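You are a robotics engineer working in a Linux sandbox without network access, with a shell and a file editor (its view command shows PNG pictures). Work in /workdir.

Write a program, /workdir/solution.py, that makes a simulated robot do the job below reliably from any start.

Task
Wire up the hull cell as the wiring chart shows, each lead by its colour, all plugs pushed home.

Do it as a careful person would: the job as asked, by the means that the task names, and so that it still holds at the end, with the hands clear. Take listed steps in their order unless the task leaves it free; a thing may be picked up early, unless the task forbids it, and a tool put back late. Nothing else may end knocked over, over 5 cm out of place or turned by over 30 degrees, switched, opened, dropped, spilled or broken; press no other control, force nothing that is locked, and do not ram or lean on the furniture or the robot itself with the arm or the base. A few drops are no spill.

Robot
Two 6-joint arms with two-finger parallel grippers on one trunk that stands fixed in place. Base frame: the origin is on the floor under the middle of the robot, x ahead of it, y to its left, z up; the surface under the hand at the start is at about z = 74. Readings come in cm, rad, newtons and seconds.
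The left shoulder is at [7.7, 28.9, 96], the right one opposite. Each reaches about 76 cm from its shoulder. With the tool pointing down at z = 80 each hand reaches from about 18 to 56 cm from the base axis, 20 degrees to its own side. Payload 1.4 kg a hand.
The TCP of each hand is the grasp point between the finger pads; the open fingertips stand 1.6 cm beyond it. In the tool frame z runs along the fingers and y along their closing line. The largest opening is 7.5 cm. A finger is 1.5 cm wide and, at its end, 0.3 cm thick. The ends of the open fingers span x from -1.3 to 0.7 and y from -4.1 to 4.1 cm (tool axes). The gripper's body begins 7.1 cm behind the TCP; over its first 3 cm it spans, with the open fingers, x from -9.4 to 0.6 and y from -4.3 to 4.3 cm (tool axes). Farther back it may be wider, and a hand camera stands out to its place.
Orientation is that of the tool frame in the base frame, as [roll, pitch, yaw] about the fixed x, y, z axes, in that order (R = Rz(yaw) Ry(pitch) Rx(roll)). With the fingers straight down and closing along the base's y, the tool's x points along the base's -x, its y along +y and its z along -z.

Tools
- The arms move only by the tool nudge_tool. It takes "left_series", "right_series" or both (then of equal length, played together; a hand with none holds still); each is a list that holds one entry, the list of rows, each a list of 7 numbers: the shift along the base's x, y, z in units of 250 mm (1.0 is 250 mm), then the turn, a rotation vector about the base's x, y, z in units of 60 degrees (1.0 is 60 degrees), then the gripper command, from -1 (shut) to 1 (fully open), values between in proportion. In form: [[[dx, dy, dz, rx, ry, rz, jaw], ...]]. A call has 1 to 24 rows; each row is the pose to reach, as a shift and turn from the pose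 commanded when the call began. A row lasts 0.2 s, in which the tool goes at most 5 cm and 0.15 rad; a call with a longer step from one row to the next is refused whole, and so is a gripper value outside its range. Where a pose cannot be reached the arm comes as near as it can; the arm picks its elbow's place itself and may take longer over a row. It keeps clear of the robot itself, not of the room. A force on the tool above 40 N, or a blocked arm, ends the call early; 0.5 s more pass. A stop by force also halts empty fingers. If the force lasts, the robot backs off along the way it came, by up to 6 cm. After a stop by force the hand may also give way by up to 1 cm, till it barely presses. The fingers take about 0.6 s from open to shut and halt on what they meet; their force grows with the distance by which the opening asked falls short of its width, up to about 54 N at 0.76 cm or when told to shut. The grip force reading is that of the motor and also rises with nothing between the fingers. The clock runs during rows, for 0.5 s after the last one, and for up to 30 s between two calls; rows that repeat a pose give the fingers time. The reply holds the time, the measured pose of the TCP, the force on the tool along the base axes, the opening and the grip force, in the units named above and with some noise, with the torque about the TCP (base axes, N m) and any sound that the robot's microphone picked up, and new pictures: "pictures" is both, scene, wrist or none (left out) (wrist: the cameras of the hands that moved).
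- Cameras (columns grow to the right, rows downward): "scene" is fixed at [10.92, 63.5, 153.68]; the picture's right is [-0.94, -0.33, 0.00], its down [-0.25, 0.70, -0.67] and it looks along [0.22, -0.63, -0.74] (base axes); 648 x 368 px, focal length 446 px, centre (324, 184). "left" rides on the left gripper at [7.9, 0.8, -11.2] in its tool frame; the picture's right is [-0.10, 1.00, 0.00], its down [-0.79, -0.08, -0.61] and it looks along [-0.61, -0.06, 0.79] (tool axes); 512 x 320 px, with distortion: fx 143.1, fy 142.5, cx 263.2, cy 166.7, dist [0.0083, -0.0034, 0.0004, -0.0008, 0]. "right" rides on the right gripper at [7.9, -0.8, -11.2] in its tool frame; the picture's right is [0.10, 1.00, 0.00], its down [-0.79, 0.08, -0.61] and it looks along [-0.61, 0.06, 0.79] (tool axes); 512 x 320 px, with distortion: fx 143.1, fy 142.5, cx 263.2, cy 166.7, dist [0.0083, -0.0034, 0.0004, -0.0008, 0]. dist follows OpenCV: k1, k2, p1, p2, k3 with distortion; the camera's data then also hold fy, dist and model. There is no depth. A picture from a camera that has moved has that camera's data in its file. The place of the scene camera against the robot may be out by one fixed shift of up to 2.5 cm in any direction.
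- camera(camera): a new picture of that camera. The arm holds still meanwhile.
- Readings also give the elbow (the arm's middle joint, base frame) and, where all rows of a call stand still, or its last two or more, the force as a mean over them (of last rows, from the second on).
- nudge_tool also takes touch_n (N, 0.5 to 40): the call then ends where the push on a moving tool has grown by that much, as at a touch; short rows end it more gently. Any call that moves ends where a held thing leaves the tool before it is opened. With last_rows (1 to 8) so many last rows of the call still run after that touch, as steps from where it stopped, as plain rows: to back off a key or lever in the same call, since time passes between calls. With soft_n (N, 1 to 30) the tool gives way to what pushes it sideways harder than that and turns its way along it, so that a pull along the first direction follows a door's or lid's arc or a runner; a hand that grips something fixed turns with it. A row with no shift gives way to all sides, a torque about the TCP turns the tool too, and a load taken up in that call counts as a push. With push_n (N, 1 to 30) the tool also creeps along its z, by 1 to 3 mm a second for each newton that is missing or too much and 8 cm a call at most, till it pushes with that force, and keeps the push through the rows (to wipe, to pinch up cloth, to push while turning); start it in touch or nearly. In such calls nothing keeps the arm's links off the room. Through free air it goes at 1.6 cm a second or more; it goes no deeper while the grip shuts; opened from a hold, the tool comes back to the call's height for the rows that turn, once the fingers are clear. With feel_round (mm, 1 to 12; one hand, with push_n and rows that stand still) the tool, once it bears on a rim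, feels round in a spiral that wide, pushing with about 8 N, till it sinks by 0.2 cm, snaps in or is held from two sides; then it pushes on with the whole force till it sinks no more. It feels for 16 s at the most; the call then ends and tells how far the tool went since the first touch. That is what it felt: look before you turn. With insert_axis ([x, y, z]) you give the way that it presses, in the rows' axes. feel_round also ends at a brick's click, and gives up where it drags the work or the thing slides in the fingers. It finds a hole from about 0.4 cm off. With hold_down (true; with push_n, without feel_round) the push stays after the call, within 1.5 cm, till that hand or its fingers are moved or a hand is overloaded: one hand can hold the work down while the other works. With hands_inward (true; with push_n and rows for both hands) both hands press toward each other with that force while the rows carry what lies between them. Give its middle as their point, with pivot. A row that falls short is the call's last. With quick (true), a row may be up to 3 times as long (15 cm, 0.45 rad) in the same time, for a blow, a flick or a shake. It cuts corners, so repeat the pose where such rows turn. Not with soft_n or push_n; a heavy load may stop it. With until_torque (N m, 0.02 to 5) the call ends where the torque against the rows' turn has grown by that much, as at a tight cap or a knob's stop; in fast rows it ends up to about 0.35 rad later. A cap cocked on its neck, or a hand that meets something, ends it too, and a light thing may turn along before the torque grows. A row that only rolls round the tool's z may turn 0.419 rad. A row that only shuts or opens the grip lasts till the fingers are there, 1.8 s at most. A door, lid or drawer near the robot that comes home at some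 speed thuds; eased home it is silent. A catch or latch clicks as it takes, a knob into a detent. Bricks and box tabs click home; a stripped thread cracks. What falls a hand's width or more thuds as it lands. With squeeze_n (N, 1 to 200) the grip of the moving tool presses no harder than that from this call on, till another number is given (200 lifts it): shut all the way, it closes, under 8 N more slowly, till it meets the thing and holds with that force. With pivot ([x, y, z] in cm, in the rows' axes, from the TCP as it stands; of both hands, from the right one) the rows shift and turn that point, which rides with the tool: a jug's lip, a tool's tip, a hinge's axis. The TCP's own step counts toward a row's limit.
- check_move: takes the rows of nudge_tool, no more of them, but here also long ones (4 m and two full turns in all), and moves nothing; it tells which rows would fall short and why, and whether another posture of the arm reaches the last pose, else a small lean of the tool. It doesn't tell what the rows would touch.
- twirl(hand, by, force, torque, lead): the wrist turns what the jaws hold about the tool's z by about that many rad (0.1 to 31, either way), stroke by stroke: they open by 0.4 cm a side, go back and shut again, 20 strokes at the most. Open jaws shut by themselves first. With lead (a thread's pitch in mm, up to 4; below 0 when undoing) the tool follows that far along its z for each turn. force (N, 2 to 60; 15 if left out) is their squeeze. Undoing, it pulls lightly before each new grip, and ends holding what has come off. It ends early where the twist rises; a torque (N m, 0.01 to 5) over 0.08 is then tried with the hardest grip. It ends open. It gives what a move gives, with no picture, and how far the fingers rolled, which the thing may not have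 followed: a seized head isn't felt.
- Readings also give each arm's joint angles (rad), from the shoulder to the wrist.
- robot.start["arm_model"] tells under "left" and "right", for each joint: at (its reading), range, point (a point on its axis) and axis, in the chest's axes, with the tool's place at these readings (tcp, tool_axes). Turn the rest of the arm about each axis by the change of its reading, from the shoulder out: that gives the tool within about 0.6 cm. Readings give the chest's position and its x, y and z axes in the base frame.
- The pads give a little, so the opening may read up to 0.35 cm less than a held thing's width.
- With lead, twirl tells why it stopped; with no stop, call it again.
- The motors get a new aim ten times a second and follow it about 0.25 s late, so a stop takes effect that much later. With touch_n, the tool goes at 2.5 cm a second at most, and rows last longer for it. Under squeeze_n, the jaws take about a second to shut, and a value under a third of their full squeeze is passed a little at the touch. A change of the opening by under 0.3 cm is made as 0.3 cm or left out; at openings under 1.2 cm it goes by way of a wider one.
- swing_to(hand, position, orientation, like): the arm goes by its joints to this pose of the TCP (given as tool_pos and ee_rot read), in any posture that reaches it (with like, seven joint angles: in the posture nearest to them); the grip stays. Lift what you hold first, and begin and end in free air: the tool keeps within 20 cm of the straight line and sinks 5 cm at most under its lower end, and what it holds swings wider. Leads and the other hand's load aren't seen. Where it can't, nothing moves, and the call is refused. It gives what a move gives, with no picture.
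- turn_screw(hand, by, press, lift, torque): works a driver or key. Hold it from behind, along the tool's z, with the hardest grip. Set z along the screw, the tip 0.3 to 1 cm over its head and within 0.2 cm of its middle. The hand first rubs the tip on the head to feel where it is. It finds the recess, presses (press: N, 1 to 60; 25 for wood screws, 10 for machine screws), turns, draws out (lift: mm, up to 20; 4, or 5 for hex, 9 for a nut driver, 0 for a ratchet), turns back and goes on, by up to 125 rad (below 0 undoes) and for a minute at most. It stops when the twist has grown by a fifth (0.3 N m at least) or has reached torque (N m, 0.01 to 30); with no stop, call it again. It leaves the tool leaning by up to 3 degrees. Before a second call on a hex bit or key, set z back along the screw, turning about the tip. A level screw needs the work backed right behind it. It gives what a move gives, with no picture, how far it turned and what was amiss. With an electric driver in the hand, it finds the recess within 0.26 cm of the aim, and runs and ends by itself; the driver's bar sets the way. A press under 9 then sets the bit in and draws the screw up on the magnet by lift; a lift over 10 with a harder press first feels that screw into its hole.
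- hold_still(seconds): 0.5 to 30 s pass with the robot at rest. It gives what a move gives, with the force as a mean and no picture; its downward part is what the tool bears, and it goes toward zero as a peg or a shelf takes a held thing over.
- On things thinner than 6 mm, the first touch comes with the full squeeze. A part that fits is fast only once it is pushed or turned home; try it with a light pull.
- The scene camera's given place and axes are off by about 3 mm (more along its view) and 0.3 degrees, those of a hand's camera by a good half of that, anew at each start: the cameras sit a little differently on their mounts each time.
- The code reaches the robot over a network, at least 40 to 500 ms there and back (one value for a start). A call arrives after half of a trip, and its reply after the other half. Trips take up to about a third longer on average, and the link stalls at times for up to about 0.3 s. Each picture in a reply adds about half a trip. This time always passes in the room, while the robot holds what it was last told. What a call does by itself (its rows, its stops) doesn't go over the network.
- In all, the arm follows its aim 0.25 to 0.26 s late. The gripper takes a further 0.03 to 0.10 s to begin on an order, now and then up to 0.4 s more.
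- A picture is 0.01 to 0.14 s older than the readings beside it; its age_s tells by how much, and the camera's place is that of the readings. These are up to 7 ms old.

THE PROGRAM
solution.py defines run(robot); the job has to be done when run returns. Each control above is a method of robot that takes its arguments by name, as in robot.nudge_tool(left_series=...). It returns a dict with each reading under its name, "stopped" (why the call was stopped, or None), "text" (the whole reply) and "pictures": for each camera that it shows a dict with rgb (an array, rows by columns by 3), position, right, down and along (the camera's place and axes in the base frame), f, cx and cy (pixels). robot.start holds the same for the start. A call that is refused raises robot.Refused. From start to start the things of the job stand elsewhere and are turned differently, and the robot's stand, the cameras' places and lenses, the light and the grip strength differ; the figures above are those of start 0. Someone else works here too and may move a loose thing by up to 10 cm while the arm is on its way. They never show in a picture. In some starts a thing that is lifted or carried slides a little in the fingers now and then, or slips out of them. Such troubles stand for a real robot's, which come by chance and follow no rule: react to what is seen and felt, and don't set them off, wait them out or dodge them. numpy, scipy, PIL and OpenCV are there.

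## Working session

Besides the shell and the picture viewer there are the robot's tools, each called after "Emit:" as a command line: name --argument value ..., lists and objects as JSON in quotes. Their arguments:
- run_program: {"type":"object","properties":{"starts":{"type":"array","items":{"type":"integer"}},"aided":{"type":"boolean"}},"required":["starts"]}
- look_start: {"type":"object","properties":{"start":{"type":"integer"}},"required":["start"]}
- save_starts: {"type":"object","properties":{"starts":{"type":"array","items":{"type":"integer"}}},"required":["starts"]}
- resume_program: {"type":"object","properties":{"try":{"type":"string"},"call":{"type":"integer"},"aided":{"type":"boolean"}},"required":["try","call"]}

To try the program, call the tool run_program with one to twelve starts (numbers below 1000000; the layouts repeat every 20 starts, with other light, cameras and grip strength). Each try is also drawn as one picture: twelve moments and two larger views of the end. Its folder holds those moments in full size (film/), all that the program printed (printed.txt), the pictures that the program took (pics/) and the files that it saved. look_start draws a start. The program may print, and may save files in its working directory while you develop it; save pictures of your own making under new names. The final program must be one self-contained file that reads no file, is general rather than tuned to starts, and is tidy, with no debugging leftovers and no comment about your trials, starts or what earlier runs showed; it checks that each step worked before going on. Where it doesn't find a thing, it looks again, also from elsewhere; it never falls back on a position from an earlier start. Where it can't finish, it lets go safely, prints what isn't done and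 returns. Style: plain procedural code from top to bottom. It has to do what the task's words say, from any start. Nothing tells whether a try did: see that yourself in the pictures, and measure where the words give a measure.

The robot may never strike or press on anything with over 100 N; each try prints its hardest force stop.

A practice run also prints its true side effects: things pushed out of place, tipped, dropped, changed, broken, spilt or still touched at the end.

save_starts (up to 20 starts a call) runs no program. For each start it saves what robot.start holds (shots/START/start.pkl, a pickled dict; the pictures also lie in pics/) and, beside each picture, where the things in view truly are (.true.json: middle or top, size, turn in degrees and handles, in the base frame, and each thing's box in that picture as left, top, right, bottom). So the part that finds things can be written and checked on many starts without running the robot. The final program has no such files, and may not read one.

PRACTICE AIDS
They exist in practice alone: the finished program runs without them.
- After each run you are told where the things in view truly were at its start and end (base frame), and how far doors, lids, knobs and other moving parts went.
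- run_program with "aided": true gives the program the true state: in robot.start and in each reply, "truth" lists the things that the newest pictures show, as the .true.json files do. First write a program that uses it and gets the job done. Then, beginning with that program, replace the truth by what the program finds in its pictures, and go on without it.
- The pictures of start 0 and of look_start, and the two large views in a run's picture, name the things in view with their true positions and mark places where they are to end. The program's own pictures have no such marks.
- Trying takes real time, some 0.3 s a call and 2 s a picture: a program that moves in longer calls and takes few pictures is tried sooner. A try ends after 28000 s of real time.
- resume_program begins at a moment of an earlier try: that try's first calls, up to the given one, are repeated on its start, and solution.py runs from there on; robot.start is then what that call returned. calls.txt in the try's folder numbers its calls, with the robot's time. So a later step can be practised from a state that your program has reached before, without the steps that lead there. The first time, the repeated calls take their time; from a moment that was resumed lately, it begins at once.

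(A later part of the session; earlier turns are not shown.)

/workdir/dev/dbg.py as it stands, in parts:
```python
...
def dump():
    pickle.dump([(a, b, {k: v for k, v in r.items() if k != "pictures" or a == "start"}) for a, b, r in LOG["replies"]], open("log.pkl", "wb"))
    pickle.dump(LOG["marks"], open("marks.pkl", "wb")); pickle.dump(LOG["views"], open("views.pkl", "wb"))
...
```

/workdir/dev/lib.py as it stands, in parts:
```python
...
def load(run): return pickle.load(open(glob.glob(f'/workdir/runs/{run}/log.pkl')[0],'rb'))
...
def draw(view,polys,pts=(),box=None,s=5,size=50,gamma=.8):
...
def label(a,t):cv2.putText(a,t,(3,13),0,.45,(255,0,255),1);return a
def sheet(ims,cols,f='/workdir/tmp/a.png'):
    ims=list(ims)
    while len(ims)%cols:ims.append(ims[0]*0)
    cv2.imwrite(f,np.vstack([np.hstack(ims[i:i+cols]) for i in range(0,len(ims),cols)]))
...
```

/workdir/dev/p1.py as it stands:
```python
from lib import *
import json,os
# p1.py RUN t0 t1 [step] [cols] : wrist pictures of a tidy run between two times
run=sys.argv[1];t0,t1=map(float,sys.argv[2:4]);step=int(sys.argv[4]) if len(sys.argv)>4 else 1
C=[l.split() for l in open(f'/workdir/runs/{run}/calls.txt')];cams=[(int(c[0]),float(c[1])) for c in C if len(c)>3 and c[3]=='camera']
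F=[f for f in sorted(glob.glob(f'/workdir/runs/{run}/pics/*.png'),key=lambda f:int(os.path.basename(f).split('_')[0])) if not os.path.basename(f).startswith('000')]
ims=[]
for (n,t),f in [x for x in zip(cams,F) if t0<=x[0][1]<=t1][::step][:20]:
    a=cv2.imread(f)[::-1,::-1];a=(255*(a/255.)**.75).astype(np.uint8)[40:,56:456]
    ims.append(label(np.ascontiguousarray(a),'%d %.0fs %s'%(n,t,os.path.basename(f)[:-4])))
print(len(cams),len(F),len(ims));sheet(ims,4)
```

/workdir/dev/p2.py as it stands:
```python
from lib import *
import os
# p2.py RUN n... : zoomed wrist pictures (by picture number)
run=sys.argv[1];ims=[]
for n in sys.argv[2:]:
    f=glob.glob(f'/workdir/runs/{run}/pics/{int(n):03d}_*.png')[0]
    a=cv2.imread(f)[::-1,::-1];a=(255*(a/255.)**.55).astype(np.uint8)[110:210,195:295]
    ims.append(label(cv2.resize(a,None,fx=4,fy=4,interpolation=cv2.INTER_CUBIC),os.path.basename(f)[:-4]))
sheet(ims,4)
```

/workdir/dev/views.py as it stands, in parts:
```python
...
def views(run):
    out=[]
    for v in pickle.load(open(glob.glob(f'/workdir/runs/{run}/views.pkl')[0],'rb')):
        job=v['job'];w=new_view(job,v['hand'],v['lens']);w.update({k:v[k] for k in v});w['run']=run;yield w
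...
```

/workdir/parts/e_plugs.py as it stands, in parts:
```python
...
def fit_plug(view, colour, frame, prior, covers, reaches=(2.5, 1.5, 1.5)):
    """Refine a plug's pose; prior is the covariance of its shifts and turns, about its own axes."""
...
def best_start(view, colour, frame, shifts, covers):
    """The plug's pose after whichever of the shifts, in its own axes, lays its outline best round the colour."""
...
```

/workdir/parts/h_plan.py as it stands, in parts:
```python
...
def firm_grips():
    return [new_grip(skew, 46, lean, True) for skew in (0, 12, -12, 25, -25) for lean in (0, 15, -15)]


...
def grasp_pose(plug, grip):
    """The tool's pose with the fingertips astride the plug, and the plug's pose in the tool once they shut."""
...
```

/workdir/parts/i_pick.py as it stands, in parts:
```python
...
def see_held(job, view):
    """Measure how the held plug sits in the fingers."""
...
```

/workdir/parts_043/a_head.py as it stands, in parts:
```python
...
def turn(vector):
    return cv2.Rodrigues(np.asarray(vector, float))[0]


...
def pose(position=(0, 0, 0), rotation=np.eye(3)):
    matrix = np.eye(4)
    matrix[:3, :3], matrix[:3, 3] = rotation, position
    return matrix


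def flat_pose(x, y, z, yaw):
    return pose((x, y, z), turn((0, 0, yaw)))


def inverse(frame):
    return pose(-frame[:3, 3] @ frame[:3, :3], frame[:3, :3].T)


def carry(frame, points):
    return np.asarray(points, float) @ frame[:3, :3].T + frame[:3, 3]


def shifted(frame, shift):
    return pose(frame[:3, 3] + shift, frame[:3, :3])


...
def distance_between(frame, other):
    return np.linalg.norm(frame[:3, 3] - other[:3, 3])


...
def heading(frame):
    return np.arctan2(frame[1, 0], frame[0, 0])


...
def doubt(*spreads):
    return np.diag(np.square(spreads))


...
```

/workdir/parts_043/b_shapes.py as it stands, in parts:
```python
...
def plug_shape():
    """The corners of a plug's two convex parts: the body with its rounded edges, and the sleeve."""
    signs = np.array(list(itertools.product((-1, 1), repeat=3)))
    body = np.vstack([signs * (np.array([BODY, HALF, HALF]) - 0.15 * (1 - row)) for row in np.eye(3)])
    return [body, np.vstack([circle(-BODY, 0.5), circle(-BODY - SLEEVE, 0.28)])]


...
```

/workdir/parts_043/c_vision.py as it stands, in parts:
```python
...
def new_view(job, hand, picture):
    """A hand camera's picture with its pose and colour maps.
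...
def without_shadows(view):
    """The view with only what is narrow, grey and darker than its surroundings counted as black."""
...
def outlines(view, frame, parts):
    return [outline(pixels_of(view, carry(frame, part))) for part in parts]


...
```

Emit:
resume_program --try "044_start103" --call 172 --aided true

```text
start 103: the program ran to its end; ended at 379 s after 2 calls; force stops 0; side effects: hc black lead a is still touched; picture: runs/045_start103/film.png
truly, at the start (base frame, cm): red lead middle [28.5, 11.0, 74.3]; red plug middle [29.1, 38.6, 74.7], turned 62.0 degrees; red plug middle [27.6, -16.7, 74.7], turned 96.0 degrees; yellow lead middle [32.6, 5.1, 74.3]; yellow plug middle [33.3, 24.8, 74.7], turned 121.0 degrees; yellow plug middle [32.1, -14.6, 74.7], turned 98.0 degrees; black lead middle [47.0, 23.0, 74.3]; black plug middle [50.0, 46.5, 74.8], turned 82.0 degrees; black plug middle [43.9, -0.5, 74.7], turned 82.0 degrees; blue lead middle [41.1, 7.7, 74.3]; blue plug middle [41.6, 31.4, 74.7], turned 93.0 degrees; blue plug middle [40.7, -16.0, 74.7], turned 93.0 degrees; rectifier middle [53.9, 31.0, 79.2], turned -83.0 degrees; hull cell middle [53.8, 11.0, 81.1], turned -89.0 degrees; ammeter middle [55.2, -7.6, 80.4], turned -97.0 degrees; green specimen middle [38.5, 56.0, 75.2], turned 58.0 degrees
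truly, at the end (base frame, cm): red lead middle [28.5, 11.0, 74.3]; red plug middle [29.1, 38.6, 74.7], turned 62.0 degrees; red plug middle [27.6, -16.7, 74.7], turned 96.0 degrees; yellow lead middle [32.6, 5.1, 74.3]; yellow plug middle [33.3, 24.7, 74.7], turned -176.0 degrees; yellow plug middle [32.1, -14.6, 74.7], turned 84.0 degrees; black lead middle [41.4, 30.7, 75.1]; black plug middle [40.3, 32.5, 75.5], turned 105.0 degrees; black plug middle [46.4, 16.4, 78.2], turned -117.0 degrees; blue lead middle [34.7, 6.9, 74.7]; blue plug middle [36.1, 28.4, 74.9], turned -118.0 degrees; blue plug middle [41.4, -15.2, 74.7], turned 79.0 degrees; rectifier middle [53.0, 30.0, 79.2], turned -76.0 degrees; green specimen middle [38.5, 56.0, 75.2], turned 58.0 degrees; green specimen middle [45.5, 56.0, 75.2], turned -53.0 degrees; hull cell middle [53.8, 11.0, 81.1], turned -89.0 degrees
'tilt': 90, 'foot_top_z': [74.0, 75.4]}
{'name': 'yellow plug', 'centre': [32.1, -14.6, 74.7], 'size': [1.4, 1.4, 5.8], 'yaw': 84.0, 'tilt': 90, 'foot_top_z': [74.0, 75.4]}
{'name': 'black plug', 'centre': [40.3, 32.5, 75.5], 'size': [1.4, 1.4, 5.8], 'yaw': 105.0, 'tilt': 70, 'foot_top_z': [73.8, 77.1]}
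{'name': 'black plug', 'centre': [46.4, 16.4, 78.2], 'size': [1.4, 1.4, 5.8], 'yaw': -117.0, 'tilt': 91, 'foot_top_z': [77.4, 78.9]}
{'name': 'blue plug', 'centre': [36.1, 28.4, 74.9], 'size': [1.4, 1.4, 5.8], 'yaw': -118.0, 'tilt': 80, 'foot_top_z': [73.7, 76.1]}
{'name': 'blue plug', 'centre': [41.4, -15.2, 74.7], 'size': [1.4, 1.4, 5.8], 'yaw': 79.0, 'tilt': 90, 'foot_top_z': [74.0, 75.4]}
{'name': 'rectifier', 'centre': [53.0, 30.0, 79.2], 'size': [18.0, 16.0, 10.3], 'yaw': -76.0, 'tilt': 0, 'foot_top_z': [74.0, 84.4]}
{'name': 'hull cell', 'centre': [53.8, 11.0, 81.1], 'size': [17.0, 12.0, 14.2], 'yaw': -89.0, 'tilt': 0, 'foot_top_z': [74.0, 88.2]}
{'name': 'red plug', 'centre': [29.1, 38.6, 74.7], 'size': [1.4, 1.4, 5.8], 'yaw': 62.0, 'tilt': 90, 'foot_top_z': [74.0, 75.4]}
{'name': 'red plug', 'centre': [27.6, -16.7, 74.7], 'size': [1.4, 1.4, 5.8], 'yaw': 96.0, 'tilt': 90, 'foot_top_z': [74.0, 75.4]}
{'name': 'yellow plug', 'centre': [33.3, 24.7, 74.7], 'size': [1.4, 1.4, 5.8], 'yaw': -176.0, 'tilt': 90, 'foot_top_z': [74.0, 75.4]}
{'name': 'yellow plug', 'centre': [32.1, -14.6, 74.7], 'size': [1.4, 1.4, 5.8], 'yaw': 84.0, 'tilt': 90, 'foot_top_z': [74.0, 75.4]}
{'name': 'black plug', 'centre': [40.3, 32.5, 75.5], 'size': [1.4, 1.4, 5.8], 'yaw': 105.0, 'tilt': 70, 'foot_top_z': [73.8, 77.1]}
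{'name': 'black plug', 'centre': [46.4, 16.4, 78.2], 'size': [1.4, 1.4, 5.8], 'yaw': -117.0, 'tilt': 91, 'foot_top_z': [77.4, 78.9]}
{'name': 'blue plug', 'centre': [36.1, 28.4, 74.9], 'size': [1.4, 1.4, 5.8], 'yaw': -118.0, 'tilt': 80, 'foot_top_z': [73.7, 76.1]}
{'name': 'blue plug', 'centre': [41.4, -15.2, 74.7], 'size': [1.4, 1.4, 5.8], 'yaw': 79.0, 'tilt': 90, 'foot_top_z': [74.0, 75.4]}
{'name': 'rectifier', 'centre': [53.0, 30.0, 79.2], 'size': [18.0, 16.0, 10.3], 'yaw': -76.0, 'tilt': 0, 'foot_top_z': [74.0, 84.4]}
{'name': 'hull cell', 'centre': [53.8, 11.0, 81.1], 'size': [17.0, 12.0, 14.2], 'yaw': -89.0, 'tilt': 0, 'foot_top_z': [74.0, 88.2]}
{'left_tool_pos': [38.14, 32.06, 76.29], 'left_ee_rot': [3.074, 0.709, -2.969], 'left_finger_gap': 1.3, 'right_tool_pos': [26.71, -43.43, 100.38], 'right_ee_rot': [3.096, 0.004, -2.747], 'right_finger_gap': 3.17}
```

```bash
cd /workdir; python dev/p1.py 044_start102 1360 1530 1; cat > solution.py <<'E'
def run(robot):
    for t in robot.camera(camera="right").get("truth", []):
        if "yellow plug" in t["name"] or t["name"] in ("hull cell", "ammeter"):
            print({k: t[k] for k in t if k not in ("box",)})
    r = robot.hold_still(seconds=0.5)
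    print({k: r[k] for k in r if k.endswith("tool_pos") or k.endswith("ee_rot") or k.endswith("gap")})
E
```

```text
338 338 16
```

View /workdir/tmp/a.png

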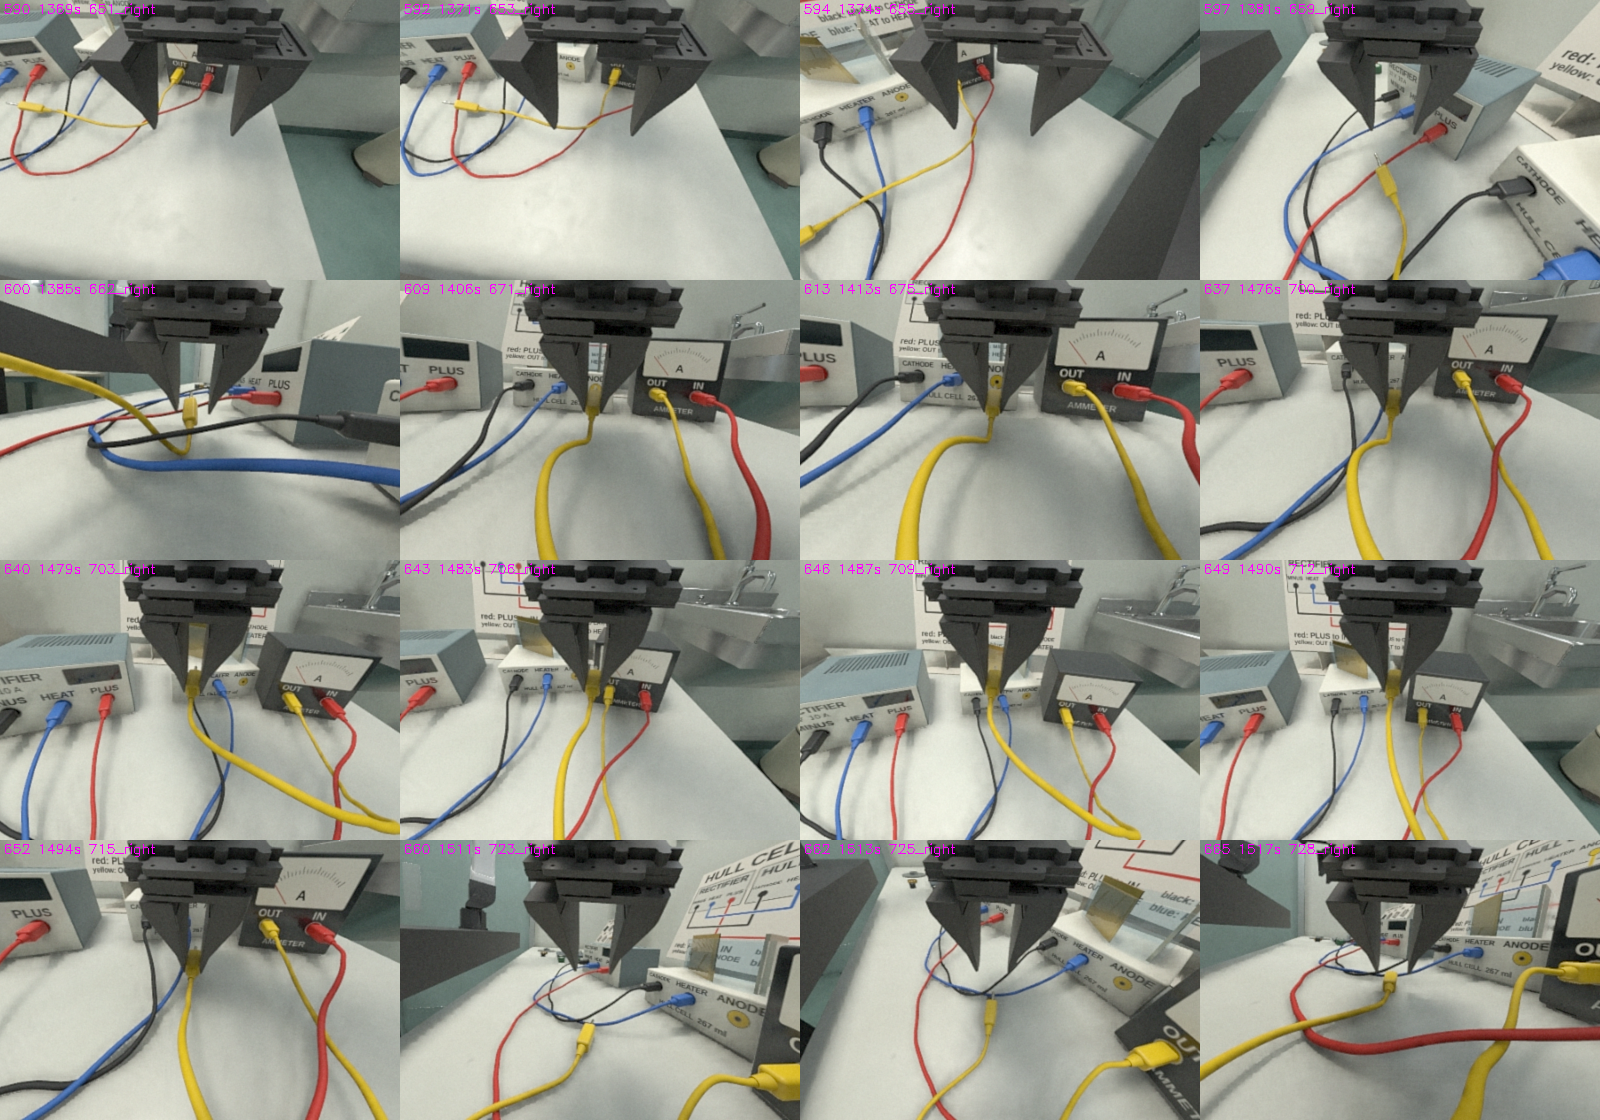

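```bash
cd /workdir; ./mk.sh full; cat dev/lib.py dev/views.py; cat parts/c_vision.py; ls runs | cut -c1-3 | uniq -c | tail -22 | tr '\n' ' '
```

```text
import glob,pickle,sys,types,numpy as np,cv2
np.set_printoptions(precision=2,suppress=True,linewidth=200)
src=''.join(open(f).read() for f in sorted(glob.glob('/workdir/parts/[a-y]_*.py')))
def note(*a):pass
def say(*a):pass
exec(compile(src,'parts','exec'),globals())
def load(run): return pickle.load(open(glob.glob(f'/workdir/runs/{run}/log.pkl')[0],'rb'))
def job_of(start): return new_job(types.SimpleNamespace(start=start))
def shot(i): return pickle.load(open(f'/workdir/shots/{i}/start.pkl','rb'))
def draw(view,polys,pts=(),box=None,s=5,size=50,gamma=.8):
    P=np.vstack(polys) if len(polys) else None
    if box is None:c=P.mean(0).astype(int);box=(c[0]-size,c[1]-size*3//4,c[0]+size,c[1]+size*3//4)
    x0,y0,x1,y1=box
    a=cv2.copyMakeBorder(view['lens']['rgb'][...,::-1].copy(),200,200,200,200,0)[y0+200:y1+200,x0+200:x1+200]
    a=cv2.resize((255*(a/255.)**gamma).astype(np.uint8),None,fx=s,fy=s,interpolation=cv2.INTER_CUBIC)
    for p in polys:cv2.polylines(a,[np.round(((p-[x0,y0]+.5)*s-.5)*8).astype(np.int32)],True,(0,255,0),1,cv2.LINE_AA,3)
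    for p in pts:cv2.circle(a,tuple(np.round((p-[x0,y0]+.5)*s-.5).astype(int).tolist()),1,(255,0,255),-1)
    return np.ascontiguousarray(a[::-1,::-1])
def label(a,t):cv2.putText(a,t,(3,13),0,.45,(255,0,255),1);return a
def sheet(ims,cols,f='/workdir/tmp/a.png'):
    ims=list(ims)
    while len(ims)%cols:ims.append(ims[0]*0)
    cv2.imwrite(f,np.vstack([np.hstack(ims[i:i+cols]) for i in range(0,len(ims),cols)]))
from kin import things
FACE={'rectifier':8,'hull cell':6,'ammeter':5.5}
def true_device(t):
    a=np.radians(t['yaw']+90);return np.array([t['centre'][0]-FACE[t['name']]*np.cos(a),t['centre'][1]-FACE[t['name']]*np.sin(a),wrapped(a)])
def true_plugs(T):
    out=[]
    for t in T:
        if 'plug' in t['name']:
            c=t['name'].split()[0];ld=[l for l in T if l['name']==c+' lead']
            if not ld:continue
            e=min(np.array(ld[0]['corners']),key=lambda e:np.linalg.norm(e-t['centre']));d=np.array(t['centre'])-e;d/=np.linalg.norm(d)
            out.append((c,np.array(t['centre'])-.1*d,d))
    return out
from lib import *
import time
def views(run):
    out=[]
    for v in pickle.load(open(glob.glob(f'/workdir/runs/{run}/views.pkl')[0],'rb')):
        job=v['job'];w=new_view(job,v['hand'],v['lens']);w.update({k:v[k] for k in v});w['run']=run;yield w
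def loose_truth(v):
    return [(c,p,d) for c,p,d in true_plugs(v['truth'] or []) if p[2]<77]

# ---------------------------------------------------------------- pictures

def new_view(job, hand, picture):
    """A hand camera's picture with its pose and colour maps.

    "tone" is near 1 on a lead's colour whatever the shade; "level" mixes linearly and serves for edges.
    """
    rgb = picture["rgb"].astype(np.float32)
    grey = rgb.mean(2)
    low, high = np.percentile(grey, (55, 95))
    red, green, blue = np.moveaxis(rgb / np.median(rgb[(grey >= low) & (grey <= high)], axis=0), 2, 0)
    top = np.maximum(np.maximum(red, green), blue)
    level = {"red": red - np.maximum(green, blue), "yellow": np.minimum(red, green) - blue,
             "blue": blue - 0.75 * red - 0.25 * green, "black": 1 - (red + green + blue) / 3}
    tone = {colour: np.clip((level[colour] / (top + 0.08) - floor) / 0.25, 0, 1)
            for colour, floor in (("red", 0.22), ("yellow", 0.2), ("blue", 0.2))}
    tone["black"] = np.clip((0.66 - top) / 0.24, 0, 1) * (1 - np.max(list(tone.values()), axis=0))
    arm, tool = job["arms"][hand], tool_pose(job, hand)
    return {"hand": hand, "lens": picture, "tone": tone, "level": level, "bright": top, "gap": arm["gap"],
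            "green": (green - red) / (top + 0.08), "tool": tool, "camera": tool @ arm["mount"]}


def without_shadows(view):
    """The view with only what is narrow, grey and darker than its surroundings counted as black."""
    smooth = cv2.GaussianBlur(view["bright"], (0, 0), 1) + 1e-3
    ground, darkest = cv2.morphologyEx(smooth, cv2.MORPH_CLOSE, np.ones((31, 31))), cv2.erode(smooth, np.ones((11, 11)))
    narrow = np.clip((0.8 - view["bright"] / ground) / 0.2, 0, 1)
    narrow *= np.clip((0.55 - (view["bright"] - darkest) / (ground - darkest + 1e-3)) / 0.3, 0, 1)
    grey = np.clip((0.22 - cv2.GaussianBlur(view["green"], (0, 0), 1.5)) / 0.1, 0, 1)
    return dict(view, tone=dict(view["tone"], black=view["tone"]["black"] * narrow * grey))


def project(lens, camera, points):
    local = (points - camera[:3, 3]) @ camera[:3, :3]
    depth = np.maximum(local[..., 2], 1e-2)
    a, b = local[..., 0] / depth, local[..., 1] / depth
    k1, k2, p1, p2, k3 = lens["dist"]
    r2 = np.minimum(a * a + b * b, 6)
    scale = 1 + r2 * (k1 + r2 * (k2 + r2 * k3))
    return np.stack([lens["cx"] + lens["f"] * (a * scale + 2 * p1 * a * b + p2 * (r2 + 2 * a * a)),
                     lens["cy"] + lens["fy"] * (b * scale + 2 * p2 * a * b + p1 * (r2 + 2 * b * b))], -1)


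def pixels_of(view, points):
    return project(view["lens"], view["camera"], points)


def rays_of(view, pixels):
    """Base frame directions through pixels, scaled to unit depth."""
    lens = view["lens"]
    matrix = np.array([[lens["f"], 0, lens["cx"]], [0, lens["fy"], lens["cy"]], [0, 0, 1]])
    plain = cv2.undistortPoints(np.asarray(pixels, float)[:, None], matrix, np.asarray(lens["dist"], float))[:, 0]
    return np.c_[plain, np.ones(len(plain))] @ view["camera"][:3, :3].T


def sample(image, pixels, beyond=0.0):
    return ndimage.map_coordinates(image, [pixels[..., 1], pixels[..., 0]], order=1, cval=beyond)


def outline(pixels):
    return pixels[cv2.convexHull(pixels.astype(np.float32), returnPoints=False).ravel()]


def outlines(view, frame, parts):
    return [outline(pixels_of(view, carry(frame, part))) for part in parts]


def sides(polygon):
    """Each side's length and outward normal."""
    side = np.roll(polygon, -1, 0) - polygon
    length = np.hypot(*side.T) + 1e-9
    return length, np.c_[side[:, 1], -side[:, 0]] / length[:, None]


def outside(polygons, pixels):
    """How far pixels lie outside a union of convex polygons (below 0: inside)."""
    distance = np.full(pixels.shape[:-1], 1e3)
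    for polygon in polygons:
        normals = sides(polygon)[1]
        distance = np.minimum(distance, (pixels @ normals.T - (polygon * normals).sum(1)).max(-1))
    return distance


def rim(polygons):
    """Points about a pixel apart round the union of polygons, with their outward normals."""
    points, normals = [], []
    for polygon in polygons:
        length, normal = sides(polygon)
        ends = np.cumsum(length)
        spots = np.linspace(0, ends[-1], int(np.clip(ends[-1], 16, 200)), endpoint=False)
        side = np.searchsorted(ends, spots)
        back = (ends[side] - spots) / length[side]
        points.append(polygon[side] * back[:, None] + np.roll(polygon, -1, 0)[side] * (1 - back[:, None]))
        normals.append(normal[side])
    points, normals = np.vstack(points), np.vstack(normals)
    free = outside(polygons, points + normals) > 0.3
    return points[free], normals[free]


def edges_near(view, colour, polygons, covers, reach):
    """Where the colour ends, within reach of the polygons' rim and clear of the covers."""
    points, normals = rim(polygons)
    steps = np.arange(-reach - 1, reach + 1.01, 0.5)
    profile = sample(view["level"][colour], points[:, None] + normals[:, None] * steps[:, None], np.nan)
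    fall = np.nan_to_num(profile[:, :-2] - profile[:, 2:])
    best = fall[:, 1:-1].argmax(1) + 1
    before, peak, after = (fall[np.arange(len(fall)), best + k] for k in (-1, 0, 1))
    offset = steps[best + 1] + 0.25 * (after - before) / np.maximum(2 * peak - before - after, 1e-6)
    edges = points + normals * offset[:, None]
    good = (peak >= np.maximum(before, after)) & (peak > 0.035)
    good &= sample(view["tone"][colour], edges - 1.5 * normals) > 0.3
    good &= sample(view["tone"][colour], edges + 2 * normals, 1.0) < (0.9 if colour == "black" else 0.6)
    return edges[good & (np.minimum(outside(covers, edges), outside(covers, edges + 1.5 * normals)) > 1)]


def fit_outline(view, colour, shape, guess, prior, covers, reaches=(2.5, 1.5, 1.5)):
    """Fit the numbers that shape() turns into polygons to the colour's edges; prior is their covariance.

    Returns the numbers, their covariance and how many edge points agree, or None.
    """
    guess, root = np.r_[guess, -0.6], block_diag(np.linalg.cholesky(prior), 0.25)    # the last: blur, in pixels
    change = np.zeros(len(guess))

    def misfit(change):
        numbers = guess + root @ change
        error = (outside(shape(numbers[:-1]), edges) - numbers[-1]) / 0.4
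        return np.r_[error / (1 + error ** 2) ** 0.35, change]

    for reach in reaches:
        edges = edges_near(view, colour, shape((guess + root @ change)[:-1]), covers, reach)
        if len(edges) < 6:
            return None
        result = least_squares(misfit, change, method="lm", xtol=1e-3, ftol=1e-3, max_nfev=100)
        change = result.x
    covariance = root @ np.linalg.inv(result.jac.T @ result.jac) @ root.T
    agree = int((np.abs(result.fun[:len(edges)]) < 1.1).sum())
    return (guess + root @ change)[:-1], covariance[:-1, :-1], agree
      2 024       3 025       2 026       4 027       4 028       1 029       1 030       1 031      12 032       1 033       1 034      12 035       1 036       1 037       1 038       1 039       1 040       1 041      12 042      12 043      12 044       1 045 
```

```bash
cd /workdir; cat > dev/h1.py <<'E'
from views import *
# collect held-plug views with truth
out=[]
for d in sorted(glob.glob('/workdir/runs/04[23]_*')+glob.glob('/workdir/runs/03[25]_*')):
    run=d.split('/')[-1]
    try: V=pickle.load(open(d+'/views.pkl','rb'))
    except Exception: continue
    last=None
    for v in V:
        held=v['job']['arms'][v['hand']]['held']
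        if not held or held.get('tail') or not v['truth'] or not 1.0<v['gap']<1.5: last=None; continue
        fr=v['tool']@held['grip']
        T=[t for t in v['truth'] if t['name']==held['colour']+' plug' and np.linalg.norm(t['centre']-fr[:3,3])<3]
        if not T: continue
        t=T[0]; first=last is None; last=1
        out.append(dict({k:v[k] for k in ('hand','lens','tool','camera','gap','n')},run=run,held=held,t=t,first=first,mount=v['job']['arms'][v['hand']]['mount']))
pickle.dump(out,open('/workdir/tmp/held.pkl','wb'));print(len(out),sum(o['first'] for o in out))
for o in out:
    fr=o['tool']@o['held']['grip']; est=-np.arcsin(fr[2,0])/DEG; tr=90-o['t']['tilt']
    tilt=np.arccos(-o['tool'][2,2])/DEG
    rel=tr+tilt-46
    if o['first'] and (abs(rel)>3.5 or abs(est-tr)>3.5): print(o['run'],o['n'],o['held']['colour'],'true down %.0f'%rel,'prior %.0f'%(est+tilt-46),(inverse(fr)@np.r_[o['t']['centre'],1])[:3])
E
python dev/h1.py | head -70
```

```text
923 379
032_start12 54 blue true down -19 prior 0 [ 0.56 -0.01 -0.15]
032_start12 196 black true down -4 prior -1 [ 0.31 -0.03 -0.12]
032_start12 228 yellow true down -6 prior -2 [ 0.24  0.02 -0.12]
032_start13 247 yellow true down 1 prior -3 [ 0.11  0.28 -0.02]
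032_start15 150 blue true down -2 prior 2 [ 2.35  0.52 -0.24]
032_start15 333 yellow true down -3 prior 1 [ 2.33  0.62 -0.03]
032_start16 184 black true down -5 prior 0 [ 0.7  -0.41  0.06]
032_start17 252 yellow true down -3 prior -7 [0.24 0.34 0.48]
032_start18 161 blue true down -1 prior 3 [ 0.26  0.3  -0.1 ]
032_start18 324 yellow true down -4 prior -2 [0.44 0.18 0.01]
032_start3 221 blue true down -2 prior 5 [-0.39  0.32 -0.26]
035_start1 56 blue true down -1 prior -6 [-0.01 -0.58 -0.  ]
035_start12 59 blue true down -4 prior 0 [ 0.73  0.04 -0.22]
035_start12 207 yellow true down -5 prior -4 [-0.04  0.02  0.69]
035_start17 110 blue true down -0 prior -4 [-0.34  0.32  0.28]
035_start17 242 yellow true down -1 prior -10 [0.17 0.3  0.37]
035_start19 149 black true down -5 prior -6 [-0.02 -0.19 -0.05]
035_start6 224 yellow true down 0 prior -6 [ 0.83  0.02 -0.2 ]
035_start7 348 red true down -4 prior 0 [ 0.91 -0.18  0.14]
042_start20 206 yellow true down 0 prior -5 [ 0.09  0.02 -0.08]
042_start23 190 black true down 9 prior -1 [ 0.06  0.34 -0.08]
042_start23 570 yellow true down 6 prior 1 [-0.02  0.39  0.07]
042_start25 182 red true down -1 prior 4 [-0.23  0.35 -0.02]
042_start25 309 yellow true down 4 prior -0 [-0.14  0.28  0.35]
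042_start25 338 yellow true down 17 prior 7 [-0.68  0.26  0.01]
042_start29 146 black true down -1 prior -7 [-0.48  0.12 -0.17]
042_start31 64 blue true down -2 prior 1 [ 0.36 -0.28  0.05]
042_start33 333 red true down -1 prior -4 [0.02 0.36 0.02]
042_start33 376 red true down 0 prior -6 [ 0.34  0.24 -0.29]
043_start28 372 black true down -9 prior -11 [1.01 0.13 0.08]
043_start40 147 blue true down -1 prior -5 [ 0.6  -0.08 -0.16]
043_start43 160 black true down 11 prior 2 [-0.05  0.35 -0.17]
043_start45 291 yellow true down -0 prior -4 [ 0.01  0.42 -0.  ]
043_start57 237 yellow true down -1 prior -8 [0.42 0.35 0.53]
```

```bash
cd /workdir; cat > dev/h2.py <<'E'
from views import *
H=pickle.load(open('/workdir/tmp/held.pkl','rb'))
nominal=grasp_pose(flat_pose(0,0,TABLE+HALF,0),firm_grips()[0])[1]
rows=[]
for o in H:
    if not o['first']: continue
    job={'arms':{o['hand']:{'gap':o['gap'],'mount':o['mount'],'held':dict(o['held'])}}}
    tool_pose=lambda j,h:o['tool']
    import lib; lib.tool_pose=tool_pose
    v=new_view(job,o['hand'],o['lens'])
    try: see_held(job,v); err=''
    except Trouble as e: err=str(e)
    g=job['arms'][o['hand']]['held']['grip']; fr=o['tool']@g
    est=-np.arcsin(fr[2,0])/DEG; tr=90-o['t']['tilt']; tilt=np.arccos(-o['tool'][2,2])/DEG
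    p=(inverse(nominal)@g)[:3,3]
    rows.append((est+tilt-46,tr+tilt-46,p[0],p[2]))
    if abs(est-tr)>3 or abs(tr+tilt-46)>4.5 or p[2]>0.3 or err: print(o['run'],o['n'],o['held']['colour'],'true %.0f est %.0f'%(tr+tilt-46,est+tilt-46),p,err)
R=np.array(rows);print(len(R),np.percentile(R[:,0]-R[:,1],[1,5,50,95,99]),np.percentile(R[:,3],[1,5,25,50,75,95,99]))
E
time python dev/h2.py | head -70
```

```text
032_start10 243 yellow true 1 est 5 [-0.15  0.02 -0.1 ] 
032_start12 54 blue true -19 est -10 [-0.28  0.02 -0.47] 
032_start12 125 blue true -2 est -8 [ 0.05  0.02 -0.08] 
032_start12 228 yellow true -6 est -4 [-0.16 -0.02 -0.35] 
032_start12 286 red true -1 est 4 [-0.31 -0.02 -0.18] 
032_start13 189 yellow true -1 est 5 [-0.29 -0.01 -0.11] 
032_start13 247 yellow true 1 est -3 [-0.47  0.   -0.3 ] 
032_start15 150 blue true -2 est 2 [-0.   -0.01 -0.08] 
032_start15 333 yellow true -3 est 1 [-0.24  0.01 -0.35] 
032_start16 184 black true -5 est -1 [-0.1  -0.01 -0.09] 
032_start17 110 blue true -1 est 4 [-0.41 -0.03 -0.27] 
032_start17 252 yellow true -3 est -5 [-0.11  0.04  0.38] 
032_start18 161 blue true -1 est 2 [-0.02  0.01 -0.07] 
032_start3 221 blue true -2 est 4 [-0.08  0.03 -0.08] 
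032_start8 231 red true -2 est 4 [-0.12 -0.02 -0.08] 
035_start1 56 blue true -1 est -5 [ 0.2   0.09 -0.06] 
035_start12 59 blue true -4 est 0 [-0.26  0.03 -0.53] 
035_start12 92 blue true -2 est 2 [ 0.1   0.01 -0.12] 
035_start12 207 yellow true -5 est -4 [-0.21 -0.01  0.48] 
035_start17 110 blue true -0 est -4 [-0.27 -0.04  0.03] 
035_start17 386 red true -1 est 3 [-0.06 -0.02  0.06] 
035_start19 149 black true -5 est -6 [0.02 0.   0.05] 
035_start19 222 yellow true 1 est 6 [-0.47  0.01 -0.26] 
035_start4 111 blue true 2 est 7 [-0.7   0.05 -1.07] 
035_start4 233 yellow true -0 est 4 [-0.18  0.01 -0.37] 
035_start7 348 red true -4 est -0 [-0.03 -0.01 -0.2 ] 
042_start20 137 blue true 1 est 5 [-0.26 -0.01 -0.37] 
042_start23 190 black true 9 est -1 [-0.15 -0.   -0.11] 
042_start23 570 yellow true 6 est 1 [ 0.07 -0.   -0.13] 
042_start25 182 red true -1 est 4 [ 0.02 -0.01 -0.04] 
042_start25 309 yellow true 4 est 15 [ 0.08 -0.   -0.05] the plug sits askew in the fingers
042_start25 338 yellow true 17 est 7 [-0.   -0.01  0.01] 
042_start29 146 black true -1 est -7 [ 0.2  -0.01 -0.2 ] 
042_start30 123 black true -2 est -5 [-0.26 -0.    0.14] 
042_start30 311 red true -1 est 1 [-0.02  0.05  0.39] 
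042_start33 115 blue true -0 est 5 [-0.22  0.   -0.25] 
042_start33 162 black true -2 est 3 [-0.   0.  -0.2] 
042_start33 333 red true -1 est 3 [-0.19  0.01 -0.26] 
042_start35 125 blue true -3 est 0 [ 0.01  0.   -0.19] 
042_start35 300 red true -1 est 2 [ 0.04 -0.01 -0.21] 
042_start36 300 red true -2 est 1 [-0.01  0.03  0.09] 
042_start37 67 blue true -1 est 1 [0.02 0.01 0.74] 
042_start37 197 yellow true -1 est 17 [ 0.07  0.03 -0.39] the plug sits askew in the fingers
043_start26 57 blue true 0 est 5 [-0.09 -0.   -0.29] 
043_start26 267 yellow true -3 est 1 [-0.1 -0.   0. ] 
043_start28 372 black true -9 est -11 [-0.11  0.    0.02] 
043_start28 475 red true -2 est 4 [-0.13  0.01 -0.04] 
043_start40 147 blue true -1 est 3 [-0.02  0.01  0.03] 
043_start41 60 blue true -0 est 6 [-0.22  0.   -0.48] 
043_start43 160 black true 11 est 1 [-0.11 -0.   -0.23] 
043_start45 232 yellow true -1 est 4 [-0.2   0.   -0.29] 
043_start45 291 yellow true -0 est 3 [-0.01 -0.03  0.07] 
043_start45 325 red true -0 est 6 [ 0.06  0.01 -0.07] 
043_start57 237 yellow true -1 est -8 [-0.23  0.    0.14] 
379 [-6.38 -1.92  0.72  4.51  6.36] [-0.85 -0.56 -0.3  -0.15 -0.05  0.1   0.26]
real	0m57.678s
user	0m57.678s
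sys	0m0.188s
```

```bash
cd /workdir; awk '$1>=600 && $1<=638 {printf "%s:%.1f%s ", $1,$2-p,($4=="nudge_tool"?"":$4)} {p=$2}' runs/044_start102/calls.txt; echo; python dev/p2.py 044_start102 662 671 675 700 703 706 712 715
```

```text
600:0.1camera 601:3.8 602:4.4 603:2.4 604:1.2 605:1.6 606:5.3 607:1.2 608:1.0 609:0.1camera 610:1.4 611:1.4 612:3.6 613:0.0camera 614:4.2 615:3.6 616:3.4 617:3.4 618:2.6 619:3.4 620:2.6 621:3.4 622:2.6 623:3.4 624:2.6 625:3.4 626:2.6 627:3.4 628:2.6 629:2.2 630:2.2 631:2.4 632:2.4 633:2.5 634:1.6 635:1.2 636:1.0 637:0.0camera 638:2.5 
```

View /workdir/tmp/a.png

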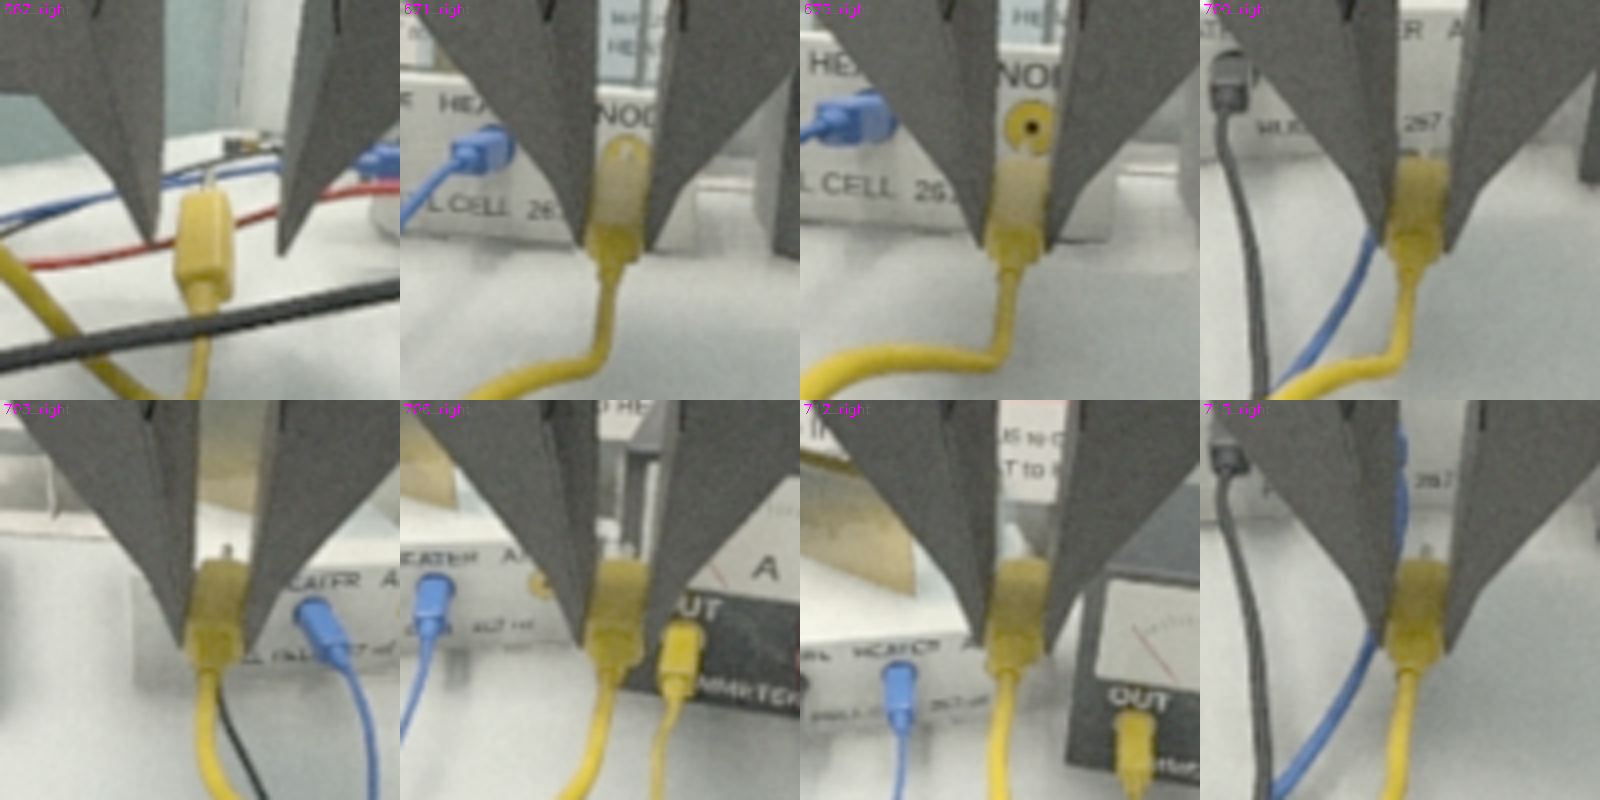

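```bash
cd /workdir; cat > dev/h3.py <<'E'
from views import *
# lying views before each grip that went to a socket
out=[]
for d in sorted(glob.glob('/workdir/runs/04[23]_*')+glob.glob('/workdir/runs/03[25]_*')):
    run=d.split('/')[-1]
    try: V=pickle.load(open(d+'/views.pkl','rb'))
    except Exception: continue
    for i,v in enumerate(V):
        held=v['job']['arms'][v['hand']]['held']
        if not held or held.get('tail') or not v['truth'] or not 1.0<v['gap']<1.5 or V[i-1]['job']['arms'][v['hand']]['held']: continue
        fr=v['tool']@held['grip']
        T=[t for t in v['truth'] if t['name']==held['colour']+' plug' and np.linalg.norm(t['centre']-fr[:3,3])<3]
        l=V[i-1]; P=[p for p in l['job']['loose'] if p['colour']==held['colour']]
        if not T or not P: continue
        p=min(P,key=lambda p:distance_between(p['pose'],l['tool']))
        L=[t for t in l['truth'] if t['name']==held['colour']+' plug' and np.linalg.norm(t['centre']-p['pose'][:3,3])<3]
        if not L: continue
        rel=90-T[0]['tilt']+np.arccos(-v['tool'][2,2])/DEG-46
        keep=lambda w:{k:w[k] for k in ('hand','lens','tool','camera','gap','n','covers')}
        hv=[w for w in V if w['n']==p['view']][0]
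        out.append(dict(run=run,close=keep(l),hover=keep(hv),held=keep(v),plug=p,t=L[0],rel=rel,mount=v['job']['arms'][v['hand']]['mount']))
        if abs(rel)>4.5 or abs(90-L[0]['tilt'])>4 or L[0]['centre'][2]>74.95: print(run,l['n'],held['colour'],'held %.0f lying %d z %.1f'%(rel,90-L[0]['tilt'],L[0]['centre'][2]),'hover est %.0f z %.2f share %.2f'%(-np.arcsin(p['pose'][2,0])/DEG,p['pose'][2,3],p['share']))
pickle.dump(out,open('/workdir/tmp/lying.pkl','wb'));print(len(out))
E
time python dev/h3.py | head -70
```

```text
032_start12 46 blue held -19 lying 0 z 74.7 hover est -2 z 74.73 share 0.92
032_start12 218 yellow held -6 lying 0 z 74.7 hover est -1 z 74.72 share 0.95
032_start16 177 black held -5 lying 0 z 74.7 hover est 0 z 74.70 share 0.96
035_start12 199 yellow held -5 lying 1 z 74.9 hover est 3 z 74.80 share 0.85
035_start19 140 black held -5 lying -3 z 74.8 hover est -1 z 74.84 share 0.95
035_start7 174 black held -3 lying -5 z 74.8 hover est -1 z 74.77 share 0.98
035_start9 525 blue held -1 lying 0 z 75.0 hover est 3 z 74.77 share 0.87
042_start23 180 black held 9 lying 8 z 75.1 hover est 1 z 74.80 share 0.84
042_start23 560 yellow held 6 lying 8 z 74.9 hover est 1 z 74.62 share 0.92
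042_start25 328 yellow held 17 lying 16 z 75.5 hover est 7 z 74.69 share 0.77
042_start30 113 black held -2 lying -5 z 75.1 hover est -2 z 74.81 share 0.98
043_start28 363 black held -9 lying -13 z 75.1 hover est 2 z 74.59 share 0.98
043_start43 151 black held 11 lying 7 z 75.1 hover est 3 z 74.76 share 0.86
378
real	0m3.639s
user	0m1.704s
sys	0m2.006s
```

```bash
cd /workdir; cat > dev/h4.py <<'E'
from views import *
import lib
D=pickle.load(open('/workdir/tmp/lying.pkl','rb'))
def mk(o,key):
    w=o[key];lib.tool_pose=lambda j,h:w['tool']
    job={'arms':{w['hand']:{'gap':w['gap'],'mount':o['mount']}}}
    v=new_view(job,w['hand'],w['lens']);v.update(w);return without_shadows(v)
def resting(frame,pitch,roll):
    f=flat_pose(*frame[:3,3],heading(frame))@pose(rotation=turn((0,pitch,0))@turn((roll,0,0)))
    low=carry(f,np.vstack(plug_shape()))[:,2].min()
    return shifted(f,(0,0,TABLE-low))
def wide(view,plug):
    fits=[]
    for pitch,roll in itertools.product((0,12,-14,-28),(0,25,-25)):
        if roll and pitch<0: continue
        shifts = itertools.product([0], np.arange(-0.9, 0.91, 0.3), np.arange(-0.6, 0.61, 0.3))
        start=best_start(view,plug['colour'],resting(plug['pose'],pitch*DEG,roll*DEG),shifts,view['covers'])
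        f=fit_plug(view,plug['colour'],start,plug['doubt']*np.outer(*[[1,1,1,0,0,1]]*2)+doubt(.2,.3,.25,.15,.1,.03),view['covers'])
        if f: fits.append((f['share']-0.15*abs(pitch*DEG)-0.15*abs(roll*DEG),f))
    return max(fits,key=lambda f:f[0])[1] if fits else None
if __name__=='__main__':
    R=[];ims=[]
    for k,o in enumerate(D):
        tr=90-o['t']['tilt']
        if k%3 and abs(tr)<4: continue
        v=mk(o,'close');f=wide(v,o['plug'])
        if f is None: print('none');continue
        est=-np.arcsin(f['pose'][2,0])/DEG;roll=np.arcsin(f['pose'][2,1])/DEG
        R.append((est-tr,f['share']))
        if abs(est-tr)>4 or abs(tr)>4:
            print(k,o['run'],v['n'],o['plug']['colour'],'true %d est %.0f roll %.0f z %.2f/%.1f share %.2f'%(tr,est,roll,f['pose'][2,3],o['t']['centre'][2],f['share']))
            ims.append(label(draw(v,outlines(v,f['pose'],plug_shape()),s=4,size=40),'%d t%d e%.0f'%(k,tr,est)))
    R=np.array(R);print(len(R),np.percentile(R[:,0],[1,5,25,50,75,95,99]),np.percentile(R[:,1],[1,5,50]));sheet(ims[:25],5)
E
time python dev/h4.py | head -70
```

```text
18 032_start12 158 black true 0 est 7 roll -5 z 74.90/74.7 share 0.69
48 032_start16 310 red true 0 est -4 roll 3 z 75.07/74.7 share 0.87
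156 035_start6 149 black true 0 est 13 roll -0 z 75.10/74.7 share 0.60
164 035_start7 174 black true -5 est -6 roll 1 z 75.16/74.8 share 0.93
209 042_start23 180 black true 8 est 7 roll 37 z 75.16/75.1 share 0.86
210 042_start23 237 blue true 1 est 6 roll -2 z 74.94/74.7 share 0.52
213 042_start23 451 yellow true 0 est 5 roll -10 z 74.99/74.7 share 0.49
214 042_start23 560 yellow true 8 est 7 roll -2 z 75.07/74.9 share 0.73
221 042_start25 328 yellow true 16 est 11 roll 20 z 75.61/75.5 share 0.87
233 042_start30 113 black true -5 est -5 roll 5 z 75.10/75.1 share 0.90
261 042_start35 291 red true 0 est 10 roll -3 z 75.25/74.7 share 0.75
308 043_start28 363 black true -13 est -12 roll -1 z 75.15/75.1 share 0.87
355 043_start43 151 black true 7 est 7 roll 33 z 75.10/75.1 share 0.93
134 [-3.88 -2.42 -1.18 -0.34  0.5   2.03  9.1 ] [0.5  0.72 0.87]
real	1m5.536s
user	1m5.285s
sys	0m0.372s
```

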